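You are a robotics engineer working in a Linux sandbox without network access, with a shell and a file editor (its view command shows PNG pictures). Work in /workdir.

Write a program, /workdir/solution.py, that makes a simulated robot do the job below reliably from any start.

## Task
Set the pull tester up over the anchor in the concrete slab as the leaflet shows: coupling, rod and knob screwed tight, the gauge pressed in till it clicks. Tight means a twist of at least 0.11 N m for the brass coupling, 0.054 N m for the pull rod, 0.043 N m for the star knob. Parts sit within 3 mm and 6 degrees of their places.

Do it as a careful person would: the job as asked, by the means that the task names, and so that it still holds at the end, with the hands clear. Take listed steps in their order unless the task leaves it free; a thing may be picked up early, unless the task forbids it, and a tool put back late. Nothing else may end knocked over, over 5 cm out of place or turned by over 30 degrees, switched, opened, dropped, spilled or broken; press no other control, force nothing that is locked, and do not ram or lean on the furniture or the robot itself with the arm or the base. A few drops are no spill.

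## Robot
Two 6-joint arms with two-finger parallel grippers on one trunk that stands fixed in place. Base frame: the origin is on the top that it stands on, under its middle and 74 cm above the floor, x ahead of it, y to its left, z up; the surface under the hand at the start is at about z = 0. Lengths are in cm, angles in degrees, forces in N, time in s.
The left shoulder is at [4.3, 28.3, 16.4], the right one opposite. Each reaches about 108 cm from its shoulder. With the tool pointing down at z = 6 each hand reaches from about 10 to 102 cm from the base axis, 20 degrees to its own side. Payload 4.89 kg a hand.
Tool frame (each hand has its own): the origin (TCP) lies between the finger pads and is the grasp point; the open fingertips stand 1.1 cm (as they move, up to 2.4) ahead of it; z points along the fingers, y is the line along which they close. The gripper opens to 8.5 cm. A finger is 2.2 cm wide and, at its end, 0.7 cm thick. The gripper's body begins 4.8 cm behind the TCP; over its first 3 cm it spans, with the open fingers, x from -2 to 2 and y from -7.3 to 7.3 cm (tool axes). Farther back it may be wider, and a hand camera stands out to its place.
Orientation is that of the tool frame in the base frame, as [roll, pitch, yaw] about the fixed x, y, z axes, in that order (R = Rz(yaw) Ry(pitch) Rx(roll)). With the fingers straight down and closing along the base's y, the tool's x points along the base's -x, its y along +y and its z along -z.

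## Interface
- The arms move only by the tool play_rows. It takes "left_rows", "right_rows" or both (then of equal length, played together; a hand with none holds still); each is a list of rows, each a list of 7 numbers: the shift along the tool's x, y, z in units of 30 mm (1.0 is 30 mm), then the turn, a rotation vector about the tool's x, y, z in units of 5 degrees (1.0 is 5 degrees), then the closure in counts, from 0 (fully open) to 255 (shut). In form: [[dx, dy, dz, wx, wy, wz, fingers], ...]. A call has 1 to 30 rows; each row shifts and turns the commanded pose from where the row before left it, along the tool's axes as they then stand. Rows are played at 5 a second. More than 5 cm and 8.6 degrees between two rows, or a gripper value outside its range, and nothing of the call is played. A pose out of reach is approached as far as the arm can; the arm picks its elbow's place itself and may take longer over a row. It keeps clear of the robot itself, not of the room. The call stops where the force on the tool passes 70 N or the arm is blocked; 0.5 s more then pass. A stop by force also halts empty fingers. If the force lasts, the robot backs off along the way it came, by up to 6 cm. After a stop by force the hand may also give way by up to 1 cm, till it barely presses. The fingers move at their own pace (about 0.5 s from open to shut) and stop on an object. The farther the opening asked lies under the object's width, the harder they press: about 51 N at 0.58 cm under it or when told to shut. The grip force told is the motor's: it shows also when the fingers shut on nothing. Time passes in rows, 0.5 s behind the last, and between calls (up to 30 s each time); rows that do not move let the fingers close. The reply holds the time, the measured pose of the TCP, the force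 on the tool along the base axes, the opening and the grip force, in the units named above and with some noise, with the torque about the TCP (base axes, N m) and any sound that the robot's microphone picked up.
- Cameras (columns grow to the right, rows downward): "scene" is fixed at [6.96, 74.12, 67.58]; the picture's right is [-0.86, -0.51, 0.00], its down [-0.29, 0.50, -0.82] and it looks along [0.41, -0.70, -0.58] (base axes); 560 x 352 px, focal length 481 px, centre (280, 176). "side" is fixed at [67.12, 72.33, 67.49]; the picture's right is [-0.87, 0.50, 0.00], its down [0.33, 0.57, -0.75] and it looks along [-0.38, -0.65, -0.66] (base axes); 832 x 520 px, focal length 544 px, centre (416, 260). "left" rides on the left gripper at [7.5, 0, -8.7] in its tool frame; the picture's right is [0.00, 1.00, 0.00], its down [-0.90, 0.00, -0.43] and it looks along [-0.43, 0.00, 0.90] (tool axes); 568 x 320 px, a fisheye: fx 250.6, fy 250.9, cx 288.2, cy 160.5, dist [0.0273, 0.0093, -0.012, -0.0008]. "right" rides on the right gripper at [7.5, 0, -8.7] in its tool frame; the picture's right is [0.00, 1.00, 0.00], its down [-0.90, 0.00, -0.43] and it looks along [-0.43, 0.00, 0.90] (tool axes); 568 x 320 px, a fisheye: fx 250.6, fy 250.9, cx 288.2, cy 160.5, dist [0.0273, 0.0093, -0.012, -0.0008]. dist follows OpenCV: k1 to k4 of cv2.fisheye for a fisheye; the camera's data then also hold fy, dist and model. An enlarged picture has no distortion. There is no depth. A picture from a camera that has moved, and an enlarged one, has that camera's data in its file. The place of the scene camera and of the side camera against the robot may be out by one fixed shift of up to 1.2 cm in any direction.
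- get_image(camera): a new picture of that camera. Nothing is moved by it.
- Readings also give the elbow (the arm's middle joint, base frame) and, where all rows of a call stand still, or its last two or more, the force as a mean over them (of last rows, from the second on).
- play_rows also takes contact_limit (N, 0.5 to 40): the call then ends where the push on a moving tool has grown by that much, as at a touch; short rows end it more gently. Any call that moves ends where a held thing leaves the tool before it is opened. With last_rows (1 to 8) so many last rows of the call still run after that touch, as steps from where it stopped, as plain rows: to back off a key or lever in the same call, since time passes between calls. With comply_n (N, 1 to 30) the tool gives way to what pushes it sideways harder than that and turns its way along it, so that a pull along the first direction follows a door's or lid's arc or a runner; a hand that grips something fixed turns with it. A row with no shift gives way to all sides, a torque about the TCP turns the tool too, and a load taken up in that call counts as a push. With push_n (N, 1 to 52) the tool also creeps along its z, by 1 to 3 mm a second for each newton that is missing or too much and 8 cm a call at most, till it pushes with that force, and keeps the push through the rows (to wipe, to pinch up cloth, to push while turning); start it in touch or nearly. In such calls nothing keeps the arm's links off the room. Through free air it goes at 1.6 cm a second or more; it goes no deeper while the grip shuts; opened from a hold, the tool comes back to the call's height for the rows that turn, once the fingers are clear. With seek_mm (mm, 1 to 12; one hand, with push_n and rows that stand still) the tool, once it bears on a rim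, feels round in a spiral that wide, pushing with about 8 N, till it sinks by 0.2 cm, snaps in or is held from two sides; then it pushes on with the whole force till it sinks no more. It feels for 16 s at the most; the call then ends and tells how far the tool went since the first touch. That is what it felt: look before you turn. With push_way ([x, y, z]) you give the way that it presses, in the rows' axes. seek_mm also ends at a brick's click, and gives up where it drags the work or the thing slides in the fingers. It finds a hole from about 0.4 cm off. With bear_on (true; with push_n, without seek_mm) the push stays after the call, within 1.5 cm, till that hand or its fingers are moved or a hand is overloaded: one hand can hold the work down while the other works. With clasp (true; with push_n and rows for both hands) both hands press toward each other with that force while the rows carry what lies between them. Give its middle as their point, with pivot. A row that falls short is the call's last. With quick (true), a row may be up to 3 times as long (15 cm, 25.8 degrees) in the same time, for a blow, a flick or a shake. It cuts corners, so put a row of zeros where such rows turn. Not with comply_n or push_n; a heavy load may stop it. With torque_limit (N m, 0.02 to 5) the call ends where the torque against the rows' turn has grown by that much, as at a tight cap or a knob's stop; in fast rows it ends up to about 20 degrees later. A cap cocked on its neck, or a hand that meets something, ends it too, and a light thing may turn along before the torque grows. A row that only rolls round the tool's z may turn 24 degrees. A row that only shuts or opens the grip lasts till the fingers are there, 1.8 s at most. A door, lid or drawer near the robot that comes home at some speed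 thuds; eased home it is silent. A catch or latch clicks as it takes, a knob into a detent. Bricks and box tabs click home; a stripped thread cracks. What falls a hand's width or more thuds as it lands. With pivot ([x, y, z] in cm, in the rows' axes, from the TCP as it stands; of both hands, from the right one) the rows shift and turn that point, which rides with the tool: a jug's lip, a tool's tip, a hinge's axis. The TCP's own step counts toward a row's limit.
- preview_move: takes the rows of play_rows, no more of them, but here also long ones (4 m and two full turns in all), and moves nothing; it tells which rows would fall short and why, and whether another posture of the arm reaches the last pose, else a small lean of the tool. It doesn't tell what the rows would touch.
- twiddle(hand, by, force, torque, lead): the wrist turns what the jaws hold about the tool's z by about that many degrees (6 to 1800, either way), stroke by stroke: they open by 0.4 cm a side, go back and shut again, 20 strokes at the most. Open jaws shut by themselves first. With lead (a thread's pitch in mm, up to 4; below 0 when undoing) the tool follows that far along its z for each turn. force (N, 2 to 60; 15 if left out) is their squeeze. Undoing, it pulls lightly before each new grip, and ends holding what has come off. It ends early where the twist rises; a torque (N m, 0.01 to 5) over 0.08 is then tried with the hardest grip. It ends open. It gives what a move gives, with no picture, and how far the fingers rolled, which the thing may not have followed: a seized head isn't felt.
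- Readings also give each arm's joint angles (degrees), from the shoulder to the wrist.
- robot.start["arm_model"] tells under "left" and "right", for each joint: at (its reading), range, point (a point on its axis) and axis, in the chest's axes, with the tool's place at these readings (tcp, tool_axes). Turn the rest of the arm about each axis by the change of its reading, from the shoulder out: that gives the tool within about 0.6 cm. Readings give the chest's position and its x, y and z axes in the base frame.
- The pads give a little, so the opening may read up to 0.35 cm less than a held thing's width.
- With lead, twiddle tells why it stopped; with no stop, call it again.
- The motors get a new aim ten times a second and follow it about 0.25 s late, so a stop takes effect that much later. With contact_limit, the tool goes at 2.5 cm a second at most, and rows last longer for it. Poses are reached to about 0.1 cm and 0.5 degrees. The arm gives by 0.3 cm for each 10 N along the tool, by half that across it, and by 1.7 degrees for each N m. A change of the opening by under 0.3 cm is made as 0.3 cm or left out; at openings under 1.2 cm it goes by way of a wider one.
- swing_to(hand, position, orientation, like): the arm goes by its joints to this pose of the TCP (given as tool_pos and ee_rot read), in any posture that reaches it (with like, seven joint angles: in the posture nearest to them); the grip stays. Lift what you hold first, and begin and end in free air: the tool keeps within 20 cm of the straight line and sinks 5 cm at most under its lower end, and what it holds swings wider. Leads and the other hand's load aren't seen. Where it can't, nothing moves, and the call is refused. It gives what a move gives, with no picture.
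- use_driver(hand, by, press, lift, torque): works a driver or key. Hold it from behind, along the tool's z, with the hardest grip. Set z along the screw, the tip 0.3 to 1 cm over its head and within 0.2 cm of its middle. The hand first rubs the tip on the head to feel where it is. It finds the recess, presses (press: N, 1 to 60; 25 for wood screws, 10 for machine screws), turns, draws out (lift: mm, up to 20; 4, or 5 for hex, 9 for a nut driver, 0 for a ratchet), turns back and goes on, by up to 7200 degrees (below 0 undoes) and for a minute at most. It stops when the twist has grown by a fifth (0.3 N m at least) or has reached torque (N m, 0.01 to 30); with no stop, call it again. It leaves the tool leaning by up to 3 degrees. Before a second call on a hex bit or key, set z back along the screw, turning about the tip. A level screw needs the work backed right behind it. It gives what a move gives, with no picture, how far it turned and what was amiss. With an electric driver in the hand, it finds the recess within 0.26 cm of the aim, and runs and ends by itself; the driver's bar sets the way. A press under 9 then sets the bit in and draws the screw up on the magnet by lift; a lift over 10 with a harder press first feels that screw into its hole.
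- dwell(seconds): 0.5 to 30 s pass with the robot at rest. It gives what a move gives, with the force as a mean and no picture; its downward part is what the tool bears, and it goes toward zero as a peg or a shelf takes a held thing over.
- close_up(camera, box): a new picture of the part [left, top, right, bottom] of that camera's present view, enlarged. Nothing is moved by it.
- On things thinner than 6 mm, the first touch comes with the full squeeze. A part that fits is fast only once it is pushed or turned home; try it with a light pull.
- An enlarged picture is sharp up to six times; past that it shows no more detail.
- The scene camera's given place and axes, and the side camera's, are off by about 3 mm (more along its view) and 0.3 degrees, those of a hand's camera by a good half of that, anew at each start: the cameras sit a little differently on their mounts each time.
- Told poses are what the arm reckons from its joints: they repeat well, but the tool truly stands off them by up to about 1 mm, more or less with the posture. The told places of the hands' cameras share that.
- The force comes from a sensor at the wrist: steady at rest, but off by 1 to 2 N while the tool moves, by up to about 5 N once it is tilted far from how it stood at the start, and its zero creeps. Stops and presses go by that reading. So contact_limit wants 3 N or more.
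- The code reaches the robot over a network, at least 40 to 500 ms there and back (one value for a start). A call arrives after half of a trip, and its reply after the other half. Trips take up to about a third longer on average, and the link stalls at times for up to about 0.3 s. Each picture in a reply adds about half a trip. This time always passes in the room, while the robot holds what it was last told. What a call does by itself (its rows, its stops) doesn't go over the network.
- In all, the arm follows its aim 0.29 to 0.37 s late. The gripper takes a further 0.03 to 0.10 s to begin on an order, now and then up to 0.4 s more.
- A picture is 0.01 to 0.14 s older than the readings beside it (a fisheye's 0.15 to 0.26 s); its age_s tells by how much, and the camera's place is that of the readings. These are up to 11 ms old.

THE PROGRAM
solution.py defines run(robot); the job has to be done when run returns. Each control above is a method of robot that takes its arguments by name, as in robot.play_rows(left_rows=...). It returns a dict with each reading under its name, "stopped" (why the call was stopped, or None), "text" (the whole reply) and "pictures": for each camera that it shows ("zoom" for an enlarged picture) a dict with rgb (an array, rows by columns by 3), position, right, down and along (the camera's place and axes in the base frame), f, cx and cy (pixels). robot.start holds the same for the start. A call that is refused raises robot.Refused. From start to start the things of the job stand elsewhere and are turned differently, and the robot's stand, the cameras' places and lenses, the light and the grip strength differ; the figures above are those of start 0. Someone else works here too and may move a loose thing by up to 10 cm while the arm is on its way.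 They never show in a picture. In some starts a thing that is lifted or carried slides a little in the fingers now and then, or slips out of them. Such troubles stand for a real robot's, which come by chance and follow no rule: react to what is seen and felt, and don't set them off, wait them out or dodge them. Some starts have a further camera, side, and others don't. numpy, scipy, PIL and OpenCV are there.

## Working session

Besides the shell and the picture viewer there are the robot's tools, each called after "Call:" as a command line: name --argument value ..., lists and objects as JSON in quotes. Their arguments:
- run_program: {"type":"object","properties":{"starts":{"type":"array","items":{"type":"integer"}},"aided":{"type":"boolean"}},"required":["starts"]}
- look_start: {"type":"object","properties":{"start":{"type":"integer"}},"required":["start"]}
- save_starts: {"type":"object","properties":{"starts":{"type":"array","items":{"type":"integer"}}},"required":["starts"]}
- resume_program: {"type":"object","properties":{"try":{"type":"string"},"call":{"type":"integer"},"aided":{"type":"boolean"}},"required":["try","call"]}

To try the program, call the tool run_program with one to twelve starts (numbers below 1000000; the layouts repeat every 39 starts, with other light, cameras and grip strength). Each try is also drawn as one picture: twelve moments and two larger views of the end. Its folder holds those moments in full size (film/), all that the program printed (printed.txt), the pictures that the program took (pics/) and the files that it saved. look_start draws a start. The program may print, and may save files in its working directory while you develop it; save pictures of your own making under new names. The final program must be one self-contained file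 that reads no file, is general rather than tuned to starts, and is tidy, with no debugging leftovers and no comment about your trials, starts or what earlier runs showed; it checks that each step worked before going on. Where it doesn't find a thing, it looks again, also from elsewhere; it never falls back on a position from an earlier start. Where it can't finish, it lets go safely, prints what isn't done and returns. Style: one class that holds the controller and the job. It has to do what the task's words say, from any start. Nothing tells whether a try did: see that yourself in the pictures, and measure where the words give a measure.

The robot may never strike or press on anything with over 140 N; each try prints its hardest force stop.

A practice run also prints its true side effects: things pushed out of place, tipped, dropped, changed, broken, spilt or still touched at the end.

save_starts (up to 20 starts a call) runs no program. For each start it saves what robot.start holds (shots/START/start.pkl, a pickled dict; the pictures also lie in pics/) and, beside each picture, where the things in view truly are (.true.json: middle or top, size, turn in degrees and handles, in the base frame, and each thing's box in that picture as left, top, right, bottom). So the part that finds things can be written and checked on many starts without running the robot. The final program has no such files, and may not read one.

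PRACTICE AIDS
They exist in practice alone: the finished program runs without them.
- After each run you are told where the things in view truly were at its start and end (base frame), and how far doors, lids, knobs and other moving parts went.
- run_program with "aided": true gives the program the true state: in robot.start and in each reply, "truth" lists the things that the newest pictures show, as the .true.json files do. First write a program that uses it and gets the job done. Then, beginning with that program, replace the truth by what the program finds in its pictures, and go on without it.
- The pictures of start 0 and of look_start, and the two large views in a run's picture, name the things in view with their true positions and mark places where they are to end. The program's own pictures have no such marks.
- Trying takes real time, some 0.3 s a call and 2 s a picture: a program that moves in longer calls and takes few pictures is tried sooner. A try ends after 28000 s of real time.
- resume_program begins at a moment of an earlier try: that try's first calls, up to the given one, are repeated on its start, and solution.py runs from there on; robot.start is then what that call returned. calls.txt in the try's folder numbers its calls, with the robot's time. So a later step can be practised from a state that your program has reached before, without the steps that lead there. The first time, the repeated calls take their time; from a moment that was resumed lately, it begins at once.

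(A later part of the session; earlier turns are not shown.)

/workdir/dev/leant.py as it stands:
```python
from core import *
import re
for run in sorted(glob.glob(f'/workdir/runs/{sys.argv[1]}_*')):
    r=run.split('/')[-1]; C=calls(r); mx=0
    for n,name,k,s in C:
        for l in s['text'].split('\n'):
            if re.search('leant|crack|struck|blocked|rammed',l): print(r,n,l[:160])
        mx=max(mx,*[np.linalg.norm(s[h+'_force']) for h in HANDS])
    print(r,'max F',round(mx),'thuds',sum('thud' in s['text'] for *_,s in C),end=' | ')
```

Call:
run_program --starts '[29,68,62,64,59,63,65,50,55,81]'

```text
start 29: the program ran to its end; ended at 1342 s after 408 calls; force stops 0; side effects: none; picture: runs/038_start29/film.png
truly, at the start (base frame, cm): tester leg middle [15.2, 26.6, 3.2], turned 95.0 degrees; tester leg middle [38.5, 30.0, 3.2], turned 35.0 degrees; tester leg middle [38.1, 23.1, 3.2], turned -119.0 degrees; tester bridge middle [20.6, 42.3, 2.5], turned -91.0 degrees; load cell middle [22.4, -30.1, 2.0], turned -66.0 degrees; thrust bearing middle [14.9, -7.6, 0.6], turned -157.0 degrees; hardened washer middle [33.7, -23.0, 2.5], turned -86.0 degrees; brass coupling middle [12.1, -16.0, 1.7], turned 147.0 degrees; pull rod middle [39.7, -8.4, 7.1], turned -86.0 degrees; star knob middle [12.5, 8.6, 1.6], turned -121.0 degrees; force gauge middle [32.2, -7.0, 3.4], turned 66.0 degrees; pull tester leaflet middle [54.6, 35.5, 13.3], turned -97.0 degrees; gauge holder middle [32.5, -16.5, 1.4], turned -86.0 degrees
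truly, at the end (base frame, cm): tester leg middle [24.3, 5.8, 10.2], turned 86.0 degrees; tester leg middle [24.3, 15.2, 10.2], turned 6.0 degrees; tester leg middle [32.4, 10.5, 10.2], turned -123.0 degrees; tester bridge middle [28.3, 10.5, 13.5], turned -90.0 degrees; load cell middle [27.0, 8.0, 16.0], turned -90.0 degrees; thrust bearing middle [27.0, 10.6, 18.0], turned -128.0 degrees; hardened washer middle [27.0, 10.5, 18.7], turned -36.0 degrees; brass coupling middle [27.0, 10.5, 8.5], turned 3.0 degrees; pull rod middle [27.0, 10.5, 14.5], turned 115.0 degrees; star knob middle [27.0, 10.5, 20.4], turned 105.0 degrees; force gauge middle [27.0, 4.0, 17.8], turned 93.0 degrees; gauge holder middle [32.5, -16.5, 1.4], turned -86.0 degrees; pull tester leaflet middle [54.6, 35.5, 13.3], turned -97.0 degrees
The pull tester is set up.

start 68: the program ran to its end; ended at 1277 s after 429 calls; force stops 0; side effects: none; picture: runs/038_start68/film.png
truly, at the start (base frame, cm): tester leg middle [15.2, 26.6, 3.2], turned 95.0 degrees; tester leg middle [38.5, 30.0, 3.2], turned 35.0 degrees; tester leg middle [38.1, 23.1, 3.2], turned -119.0 degrees; tester bridge middle [20.6, 42.3, 2.5], turned -91.0 degrees; load cell middle [22.4, -30.1, 2.0], turned -66.0 degrees; thrust bearing middle [14.9, -7.6, 0.6], turned -157.0 degrees; hardened washer middle [33.7, -23.0, 2.5], turned -86.0 degrees; brass coupling middle [12.1, -16.0, 1.7], turned 147.0 degrees; pull rod middle [39.7, -8.4, 7.1], turned -86.0 degrees; star knob middle [12.5, 8.6, 1.6], turned -121.0 degrees; force gauge middle [32.2, -7.0, 3.4], turned 66.0 degrees; pull tester leaflet middle [54.6, 35.5, 13.3], turned -97.0 degrees; gauge holder middle [32.5, -16.5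, 1.4], turned -86.0 degrees; leg and bridge holder middle [25.0, 39.4, 1.5], turned -96.0 degrees
truly, at the end (base frame, cm): tester leg middle [24.3, 5.8, 10.2], turned 89.0 degrees; tester leg middle [32.4, 10.5, 10.2], turned 8.0 degrees; tester leg middle [24.3, 15.2, 10.2], turned -137.0 degrees; tester bridge middle [28.3, 10.5, 13.5], turned -90.0 degrees; load cell middle [27.0, 8.0, 16.0], turned -90.0 degrees; thrust bearing middle [27.0, 10.5, 18.0], turned -132.0 degrees; hardened washer middle [27.0, 10.5, 18.7], turned -49.0 degrees; brass coupling middle [27.0, 10.5, 8.5], turned 13.0 degrees; pull rod middle [27.0, 10.5, 14.5], turned 106.0 degrees; star knob middle [27.0, 10.5, 20.4], turned 103.0 degrees; force gauge middle [27.0, 4.0, 17.8], turned 97.0 degrees; gauge holder middle [32.5, -16.5, 1.4], turned -86.0 degrees; pull tester leaflet middle [54.6, 35.5, 13.3], turned -97.0 degrees
The pull tester is set up.

start 62: the program ran to its end; ended at 1376 s after 470 calls; force stops 0; side effects: none; picture: runs/038_start62/film.png
truly, at the start (base frame, cm): tester leg middle [46.7, 18.8, 3.2], turned -75.0 degrees; tester leg middle [46.2, 12.1, 3.2], turned 151.0 degrees; tester leg middle [31.3, 47.4, 3.2], turned 24.0 degrees; tester bridge middle [31.8, 30.2, 2.5], turned -17.0 degrees; load cell middle [9.5, -23.9, 2.0], turned 126.0 degrees; thrust bearing middle [51.1, 5.6, 0.6], turned 41.0 degrees; hardened washer middle [23.4, -25.6, 2.5], turned -92.0 degrees; brass coupling middle [25.3, -4.1, 1.4], turned -177.0 degrees; pull rod middle [30.9, -11.7, 7.1], turned -92.0 degrees; star knob middle [21.1, -32.8, 1.6], turned 155.0 degrees; force gauge middle [40.4, -25.3, 2.0], turned 33.0 degrees;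 pull tester leaflet middle [61.6, 32.6, 13.3], turned -91.0 degrees; gauge holder middle [22.8, -19.0, 1.4], turned -92.0 degrees; leg and bridge holder middle [33.9, 32.9, 1.5], turned -92.0 degrees
truly, at the end (base frame, cm): tester leg middle [29.3, 15.2, 10.2], turned -95.0 degrees; tester leg middle [37.4, 10.5, 10.2], turned 144.0 degrees; tester leg middle [29.3, 5.8, 10.2], turned -100.0 degrees; tester bridge middle [33.4, 10.5, 13.5], turned -90.0 degrees; load cell middle [32.0, 8.0, 16.0], turned -88.0 degrees; thrust bearing middle [32.0, 10.6, 18.0], turned 44.0 degrees; hardened washer middle [31.9, 10.5, 18.7], turned -49.0 degrees; brass coupling middle [32.0, 10.5, 8.5], turned 61.0 degrees; pull rod middle [32.0, 10.5, 14.5], turned 120.0 degrees; star knob middle [32.0, 10.5, 20.4], turned -45.0 degrees; force gauge middle [32.1, 4.0, 17.8], turned -68.0 degrees; leg and bridge holder middle [33.9, 32.9, 1.5], turned -92.0 degrees; gauge holder middle [22.8, -19.0, 1.4], turned -92.0 degrees
The pull tester is set up.

start 64: the program ran to its end; ended at 1390 s after 423 calls; force stops 0; side effects: none; picture: runs/038_start64/film.png
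truly, at the start (base frame, cm): tester leg middle [41.5, 13.7, 3.2], turned 132.0 degrees; tester leg middle [37.5, 46.6, 3.2], turned 61.0 degrees; tester leg middle [18.0, 24.8, 3.2], turned -151.0 degrees; tester bridge middle [30.9, 36.8, 2.5], turned -85.0 degrees; load cell middle [11.2, -21.2, 1.4], turned 103.0 degrees; thrust bearing middle [19.3, -7.3, 0.6], turned -47.0 degrees; hardened washer middle [36.8, -20.5, 2.5], turned -84.0 degrees; brass coupling middle [22.4, -30.3, 1.7], turned -149.0 degrees; pull rod middle [42.2, -5.6, 7.1], turned -84.0 degrees; star knob middle [49.6, -23.5, 1.6], turned -122.0 degrees; force gauge middle [12.3, -1.2, 2.0], turned 172.0 degrees; pull tester leaflet middle [56.9, 34.9, 13.3], turned -90.0 degrees; gauge holder middle [35.3, -14.1, 1.4], turned -84.0 degrees; leg and bridge holder middle [32.6, 33.4, 1.5], turned -97.0 degrees
truly, at the end (base frame, cm): tester leg middle [24.3, 15.2, 10.2], turned 126.0 degrees; tester leg middle [24.3, 5.8, 10.2], turned -45.0 degrees; tester leg middle [32.4, 10.5, 10.2], turned -172.0 degrees; tester bridge middle [28.3, 10.5, 13.5], turned -90.0 degrees; load cell middle [27.1, 7.9, 16.0], turned -89.0 degrees; thrust bearing middle [27.0, 10.5, 18.0], turned -41.0 degrees; hardened washer middle [27.0, 10.5, 18.7], turned -32.0 degrees; brass coupling middle [27.0, 10.5, 8.5], turned 64.0 degrees; pull rod middle [27.0, 10.5, 14.5], turned 107.0 degrees; star knob middle [27.0, 10.5, 20.4], turned 104.0 degrees; force gauge middle [27.2, 3.9, 17.7], turned -144.0 degrees; leg and bridge holder middle [32.6, 33.4, 1.5], turned -97.0 degrees; gauge holder middle [35.3, -14.1, 1.4], turned -84.0 degrees; pull tester leaflet middle [56.9, 34.9, 13.3], turned -90.0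 degrees
Trying again: the fingers met something on their way to the bridge.
The pull tester is set up.

start 59: the program ran to its end; ended at 338 s after 168 calls; force stops 0; side effects: none; picture: runs/038_start59/film.png
truly, at the start (base frame, cm): tester leg middle [43.2, 17.9, 3.2], turned 36.0 degrees; tester leg middle [39.2, 23.3, 0.9], turned -67.0 degrees; tester leg middle [12.1, 16.5, 3.2], turned -154.0 degrees; tester bridge middle [28.4, 50.1, 1.7], turned 12.0 degrees; load cell middle [18.1, -15.5, 1.4], turned -95.0 degrees; thrust bearing middle [52.1, -4.1, 0.6], turned 157.0 degrees; hardened washer middle [33.9, -25.8, 2.5], turned -97.0 degrees; brass coupling middle [16.6, 9.5, 1.7], turned -15.0 degrees; pull rod middle [42.5, -12.6, 7.1], turned -97.0 degrees; star knob middle [23.5, -27.9, 3.0], turned -55.0 degrees; force gauge middle [47.1, -23.7, 2.5], turned -98.0 degrees; pull tester leaflet middle [52.3, 42.6, 13.3], turned -91.0 degrees; gauge holder middle [33.9, -19.2, 1.4], turned -97.0 degrees; leg and bridge holder middle [24.2, 37.8, 1.5], turned -101.0 degrees
truly, at the end (base frame, cm): tester leg middle [43.2, 17.9, 3.2], turned 36.0 degrees; tester leg middle [39.2, 23.3, 0.9], turned -67.0 degrees; tester leg middle [12.1, 16.5, 3.2], turned -154.0 degrees; tester bridge middle [28.4, 50.1, 1.7], turned 12.0 degrees; load cell middle [18.1, -15.5, 1.4], turned -95.0 degrees; thrust bearing middle [52.1, -4.1, 0.6], turned 157.0 degrees; hardened washer middle [33.9, -25.8, 2.5], turned -97.0 degrees; brass coupling middle [16.6, 9.5, 1.7], turned -15.0 degrees; pull rod middle [42.5, -12.6, 7.1], turned -97.0 degrees; star knob middle [23.5, -27.9, 3.0], turned -55.0 degrees; force gauge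 middle [47.1, -23.7, 2.5], turned -98.0 degrees; gauge holder middle [33.9, -19.2, 1.4], turned -97.0 degrees; leg and bridge holder middle [24.2, 37.8, 1.5], turned -101.0 degrees
Stopped: the leg was not found. Not fitted: coupling, rod, leg, leg, leg, bridge, cell, bearing, washer, knob, gauge.

start 63: the program ran to its end; ended at 1290 s after 404 calls; force stops 0; side effects: none; picture: runs/038_start63/film.png
truly, at the start (base frame, cm): tester leg middle [44.6, 13.3, 3.2], turned 73.0 degrees; tester leg middle [49.0, 3.7, 3.2], turned 91.0 degrees; tester leg middle [51.1, 8.9, 3.2], turned -35.0 degrees; tester bridge middle [25.3, 44.7, 2.6], turned 130.0 degrees; load cell middle [49.5, -16.7, 1.4], turned 47.0 degrees; thrust bearing middle [16.5, 0.7, 0.6], turned 141.0 degrees; hardened washer middle [36.0, -23.3, 2.5], turned -89.0 degrees; brass coupling middle [37.9, -3.0, 1.7], turned -169.0 degrees; pull rod middle [42.7, -9.0, 7.1], turned -89.0 degrees; star knob middle [35.4, -11.7, 3.0], turned 154.0 degrees; force gauge middle [18.4, -15.5, 2.0], turned -58.0 degrees; pull tester leaflet middle [60.0, 33.8, 13.3], turned -96.0 degrees; gauge holder middle [35.1, -16.8, 1.4], turned -89.0 degrees
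truly, at the end (base frame, cm): tester leg middle [37.4, 10.5, 10.2], turned 53.0 degrees; tester leg middle [29.3, 5.8, 10.2], turned 48.0 degrees; tester leg middle [29.3, 15.2, 10.2], turned -77.0 degrees; tester bridge middle [31.3, 9.3, 13.5], turned 150.0 degrees; load cell middle [31.9, 8.0, 16.0], turned -90.0 degrees; thrust bearing middle [32.0, 10.5, 18.0], turned 148.0 degrees; hardened washer middle [32.0, 10.5, 18.7], turned -69.0 degrees; brass coupling middle [32.0, 10.5, 8.5], turned 52.0 degrees; pull rod middle [32.0, 10.5, 14.5], turned 104.0 degrees; star knob middle [32.0, 10.5, 20.4], turned -30.0 degrees; force gauge middle [31.9, 3.9, 17.8], turned -39.0 degrees; gauge holder middle [35.1, -16.8, 1.4], turned -89.0 degrees; pull tester leaflet middle [60.0, 33.8, 13.3], turned -96.0 degrees; leg and bridge holder middle [34.3, 36.9, 1.5], turned -93.0 degrees
The pull tester is set up.

start 65: the program ran to its end; ended at 1257 s after 432 calls; force stops 0; side effects: none; picture: runs/038_start65/film.png
truly, at the start (base frame, cm): tester leg middle [26.3, 49.0, 3.2], turned -79.0 degrees; tester leg middle [50.0, 4.7, 3.2], turned -133.0 degrees; tester leg middle [45.8, 29.5, 3.2], turned -78.0 degrees; tester bridge middle [42.1, 47.5, 1.1], turned -176.0 degrees; load cell middle [25.1, -13.3, 2.8], turned -87.0 degrees; thrust bearing middle [47.0, -0.3, 0.6], turned -24.0 degrees; hardened washer middle [33.3, -24.4, 2.5], turned -87.0 degrees; brass coupling middle [49.6, -11.1, 1.7], turned -163.0 degrees; pull rod middle [39.5, -9.8, 7.1], turned -87.0 degrees; star knob middle [22.9, -24.6, 3.0], turned 50.0 degrees; force gauge middle [16.2, -5.4, 2.0], turned -128.0 degrees; pull tester leaflet middle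 [60.8, 37.6, 13.3], turned -92.0 degrees; gauge holder middle [32.1, -17.8, 1.4], turned -87.0 degrees; leg and bridge holder middle [32.5, 34.5, 1.5], turned -90.0 degrees
truly, at the end (base frame, cm): tester leg middle [29.3, 5.8, 10.2], turned 177.0 degrees; tester leg middle [29.3, 15.2, 10.2], turned -132.0 degrees; tester leg middle [37.4, 10.5, 10.2], turned -109.0 degrees; tester bridge middle [31.3, 9.4, 13.5], turned 150.0 degrees; load cell middle [32.0, 8.0, 16.0], turned -90.0 degrees; thrust bearing middle [31.9, 10.5, 18.0], turned -22.0 degrees; hardened washer middle [32.0, 10.5, 18.7], turned -50.0 degrees; brass coupling middle [32.0, 10.5, 8.5], turned 21.0 degrees; pull rod middle [32.0, 10.5, 14.5], turned 105.0 degrees; star knob middle [32.0, 10.5, 20.4], turned -105.0 degrees; force gauge middle [32.0, 3.9, 17.8], turned -131.0 degrees; gauge holder middle [32.1, -17.8, 1.4], turned -87.0 degrees; leg and bridge holder middle [32.5, 34.5, 1.5], turned -90.0 degrees
The pull tester is set up.

start 50: the program ran to its end; ended at 1270 s after 429 calls; force stops 0; side effects: none; picture: runs/038_start50/film.png
truly, at the start (base frame, cm): tester leg middle [46.8, 22.2, 3.2], turned 97.0 degrees; tester leg middle [46.0, 11.9, 3.2], turned -128.0 degrees; tester leg middle [46.4, 17.6, 3.2], turned 22.0 degrees; tester bridge middle [22.1, 37.5, 2.3], turned -9.0 degrees; load cell middle [17.6, 15.2, 1.4], turned -58.0 degrees; thrust bearing middle [27.1, -31.3, 0.6], turned -138.0 degrees; hardened washer middle [32.5, -21.0, 2.5], turned -89.0 degrees; brass coupling middle [27.2, -16.2, 3.1], turned 37.0 degrees; pull rod middle [39.2, -6.6, 7.1], turned -89.0 degrees; star knob middle [48.4, -13.9, 1.6],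 turned 131.0 degrees; force gauge middle [45.8, -31.3, 2.0], turned -139.0 degrees; pull tester leaflet middle [60.6, 29.6, 13.3], turned -86.0 degrees; leg and bridge holder middle [33.3, 37.1, 1.5], turned -104.0 degrees; gauge holder middle [31.5, -14.4, 1.4], turned -89.0 degrees
truly, at the end (base frame, cm): tester leg middle [29.3, 5.8, 10.2], turned 38.0 degrees; tester leg middle [37.4, 10.5, 10.2], turned -131.0 degrees; tester leg middle [29.3, 15.2, 10.2], turned 8.0 degrees; tester bridge middle [31.3, 11.7, 13.5], turned 30.0 degrees; load cell middle [32.0, 7.9, 16.0], turned -89.0 degrees; thrust bearing middle [32.0, 10.5, 18.0], turned -101.0 degrees; hardened washer middle [32.0, 10.5, 18.7], turned -62.0 degrees; brass coupling middle [32.0, 10.5, 8.5], turned -106.0 degrees; pull rod middle [32.0, 10.5, 14.5], turned 99.0 degrees; star knob middle [32.0, 10.5, 20.4], turned -31.0 degrees; force gauge middle [32.1, 3.9, 17.7], turned 87.0 degrees; gauge holder middle [31.5, -14.4, 1.4], turned -89.0 degrees; leg and bridge holder middle [33.3, 37.1, 1.5], turned -104.0 degrees; pull tester leaflet middle [60.6, 29.6, 13.3], turned -86.0 degrees
The pull tester is set up.

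start 55: the program ran to its end; ended at 1197 s after 409 calls; force stops 0; side effects: none; picture: runs/038_start55/film.png
truly, at the start (base frame, cm): tester leg middle [46.6, 12.7, 3.2], turned 103.0 degrees; tester leg middle [46.5, 34.7, 3.2], turned 160.0 degrees; tester leg middle [52.1, 12.1, 3.2], turned 34.0 degrees; tester bridge middle [27.8, 26.9, 2.7], turned 34.0 degrees; load cell middle [29.8, -8.7, 2.0], turned -51.0 degrees; thrust bearing middle [38.1, -7.6, 2.0], turned 52.0 degrees; hardened washer middle [42.3, -24.6, 2.5], turned -88.0 degrees; brass coupling middle [47.5, -0.5, 1.7], turned 161.0 degrees; pull rod middle [48.8, -10.1, 7.1], turned -88.0 degrees; star knob middle [16.4, -20.7, 1.6], turned 13.0 degrees; force gauge middle [53.3, -23.3, 1.6], turned -43.0 degrees; pull tester leaflet middle [61.4, 36.5, 13.3], turned -90.0 degrees; gauge holder middle [41.3, -18.0, 1.4], turned -88.0 degrees
truly, at the end (base frame, cm): tester leg middle [29.3, 5.8, 10.2], turned 44.0 degrees; tester leg middle [29.3, 15.2, 10.2], turned 119.0 degrees; tester leg middle [37.4, 10.5, 10.2], turned 10.0 degrees; tester bridge middle [31.3, 11.7, 13.5], turned 30.0 degrees; load cell middle [32.0, 8.0, 16.0], turned -88.0 degrees; thrust bearing middle [32.0, 10.5, 18.0], turned 64.0 degrees; hardened washer middle [32.0, 10.5, 18.7], turned -47.0 degrees; brass coupling middle [32.0, 10.5, 8.5], turned -14.0 degrees; pull rod middle [32.0, 10.5, 14.5], turned 107.0 degrees; star knob middle [32.0, 10.5, 20.4], turned -167.0 degrees; force gauge middle [32.2, 3.9, 17.7], turned 66.0 degrees; gauge holder middle [41.2, -18.0, 1.4], turned -88.0 degrees; leg and bridge holder middle [27.7, 35.3, 1.5], turned -59.0 degrees
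The pull tester is set up.

start 81: the program ran to its end; ended at 1183 s after 392 calls; force stops 0; side effects: none; picture: runs/038_start81/film.png
truly, at the start (base frame, cm): tester leg middle [19.3, 19.2, 3.2], turned 59.0 degrees; tester leg middle [46.1, 25.7, 3.2], turned -128.0 degrees; tester leg middle [46.5, 13.1, 3.2], turned -9.0 degrees; tester bridge middle [25.0, 38.9, 2.5], turned -116.0 degrees; load cell middle [22.2, -6.8, 2.0], turned 12.0 degrees; thrust bearing middle [49.9, -4.5, 0.6], turned 153.0 degrees; hardened washer middle [33.3, -22.6, 2.5], turned -90.0 degrees; brass coupling middle [50.1, 2.7, 1.7], turned -91.0 degrees; pull rod middle [40.3, -8.4, 7.1], turned -90.0 degrees; star knob middle [47.5, -25.5, 1.6], turned 64.0 degrees; force gauge middle [17.5, -27.1, 2.0], turned 31.0 degrees; pull tester leaflet middle [61.3, 30.3, 13.3], turned -91.0 degrees; gauge holder middle [32.5, -16.0, 1.4], turned -90.0 degrees
truly, at the end (base frame, cm): tester leg middle [29.3, 15.2, 10.2], turned 40.0 degrees; tester leg middle [37.4, 10.5, 10.2], turned -157.0 degrees; tester leg middle [29.3, 5.8, 10.2], turned -70.0 degrees; tester bridge middle [33.4, 10.5, 13.5], turned -90.0 degrees; load cell middle [32.1, 8.0, 16.0], turned -88.0 degrees; thrust bearing middle [32.0, 10.5, 18.0], turned 153.0 degrees; hardened washer middle [32.0, 10.5, 18.7], turned -51.0 degrees; brass coupling middle [32.0, 10.5, 8.5], turned 83.0 degrees; pull rod middle [32.0, 10.5, 14.5], turned 100.0 degrees; star knob middle [32.0, 10.5, 20.4], turned -92.0 degrees; force gauge middle [32.2, 3.9, 17.8], turned 41.0 degrees; gauge holder middle [32.5, -16.0, 1.4], turned -90.0 degrees; leg and bridge holder middle [25.6, 34.8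, 1.5], turned -92.0 degrees
The pull tester is set up.
```

```bash
cd /workdir && cat runs/038_start59/log.txt | cut -c1-200; grep -c '!!' runs/038_*/travel.txt; python dev/leant.py 038 2>&1 | tail -12; grep -B8 -A6 "met something" runs/038_start64/log.txt | cut -c1-200
```

```text
survey  t0 #0
 candidates slab  <32.22 10.54 0.00 t0 y-0>0.53  
 candidates rod_holder  <34.06 -19.05 0.00 t0 y-7>0.59  
 candidates leg_holder  <24.31 37.69 0.00 t0 y-11>0.56  
 candidates leaflet  <52.25 42.37 -0.00 t0 y-1>0.51  
 calibrate_camera right v15+6  [0.00 0.00 0.08][-0.09 -0.15 -0.17]<32.01 10.48 0.00 t0 y0> 
 calibrate_camera left v21+6  [-0.00 -0.02 0.00][-0.14 0.05 -0.02]<32.01 10.48 0.00 t0 y0> 
 candidates bridge  <28.62 48.69 0.76 t8 y-19>0.47  
 candidates cell  <18.30 -12.98 0.00 t0 y-95>0.56  
 candidates knob  <23.48 -27.86 1.40 t0 y-116>0.58  
 candidates gauge  <45.15 -23.33 2.54 t91 y-101>0.46  
 candidates coupling  <16.63 9.48 0.00 t0 y39>0.59  
 candidates bearing  <52.19 -3.98 0.20 t7 y-161>0.62  
 candidates leg  <43.25 17.88 0.00 t0 y-126>0.54  
 candidates leg  <12.18 16.48 0.00 t0 y142>0.42  
 candidates leg  <23.49 10.25 7.63 t92 y1>0.29  
 examine leg v27+2 False <23.49 10.25 7.63 t92 y1> m0.29<23.95 10.97 7.27 t99 y-168> 
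 candidates leg  <35.07 -0.81 0.89 t87 y95>0.33  
 examine leg v29+2 False <35.07 -0.81 0.89 t87 y95> m0.47 
 examine leg v31+2 False <40.29 7.14 7.65 t92 y-177> m0.36<40.59 8.16 6.50 t89 y0> 
 examine leg v33+2 False <23.45 6.78 7.49 t89 y-180> m0.30<23.72 7.88 6.75 t89 y0> 
 candidates leg  <23.68 12.23 7.51 t90 y-2>0.30  
 examine leg v38+2 False <23.45 13.76 7.47 t90 y-2> m0.51 
 examine leg v40+2 False <23.55 9.69 7.48 t89 y-3> m0.44<23.59 9.73 6.57 t91 y0> 
 candidates leg  <23.55 12.17 7.44 t88 y180>0.30  
 examine leg v42+2 False <23.69 1.62 7.46 t88 y1> m0.33<23.42 10.39 6.38 t17 y140> 
 candidates leg  <31.61 2.05 7.54 t90 y88>0.28  
 examine leg v59+2 False <31.61 2.05 7.54 t90 y88> m0.52 
 candidates leg  <23.42 19.93 6.90 t84 y154>0.28  cpu9
 examine leg v76+2 False <36.32 1.93 7.61 t91 y90> m0.35<30.91 1.92 7.07 t47 y27> 
survey  !! the leg was not found
calls done; cpu 76
runs/038_start29/travel.txt:0
runs/038_start50/travel.txt:0
runs/038_start55/travel.txt:0
runs/038_start59/travel.txt:0
runs/038_start62/travel.txt:0
runs/038_start63/travel.txt:0
runs/038_start64/travel.txt:0
runs/038_start65/travel.txt:0
runs/038_start68/travel.txt:0
runs/038_start81/travel.txt:0
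038_start29 max F 25 thuds 0 | 038_start50 max F 22 thuds 0 | 038_start55 max F 34 thuds 0 | 038_start59 max F 3 thuds 0 | 038_start62 max F 31 thuds 0 | 038_start63 max F 24 thuds 0 | 038_start64 max F 29 thuds 0 | 038_start65 max F 33 thuds 0 | 038_start68 max F 30 thuds 0 | 038_start81 max F 23 thuds 0 |   #219 l cont5 p[24.22 5.84 12.37] F[0.10 0.30 -0.20] w1.77 TOUCH 
 examine leg v66+2 True <24.32 5.86 6.93 t0 y134> m0.73 
install bridge t795 #227
 examine bridge v68+2 True <29.57 36.66 1.42 t0 y6> m0.67 
 plan bridge @<27.01 10.54 12.45 t0 y0> 50  l cost1.9 lean10 g<0.30 -0.08 3.32 t170 y165> sp1.3 st5.0 lift[0.00 0.00 8.00]  
 pick bridge t802 #231
  confirm bridge v70+1 <29.57 36.70 1.42 t0 y6>  
  #236 l cont5 p[30.05 36.58 5.53] F[1.00 -0.60 0.90] w5.72 TOUCH 
 pick bridge !! the fingers met something on their way to the bridge
 recover  t814 #236
 examine bridge v71+2 True <27.58 32.61 1.38 t0 y126> m0.64 
 plan bridge @<27.01 10.54 12.45 t0 y0> 50  l cost1.9 lean10 g<-0.22 -0.22 3.32 t170 y45> sp1.3 st5.0 lift[0.00 0.00 8.00]  
 pick bridge t826 #243
  confirm bridge v73+1 <27.60 32.63 1.38 t0 y126>  
 put left t846 #251
```

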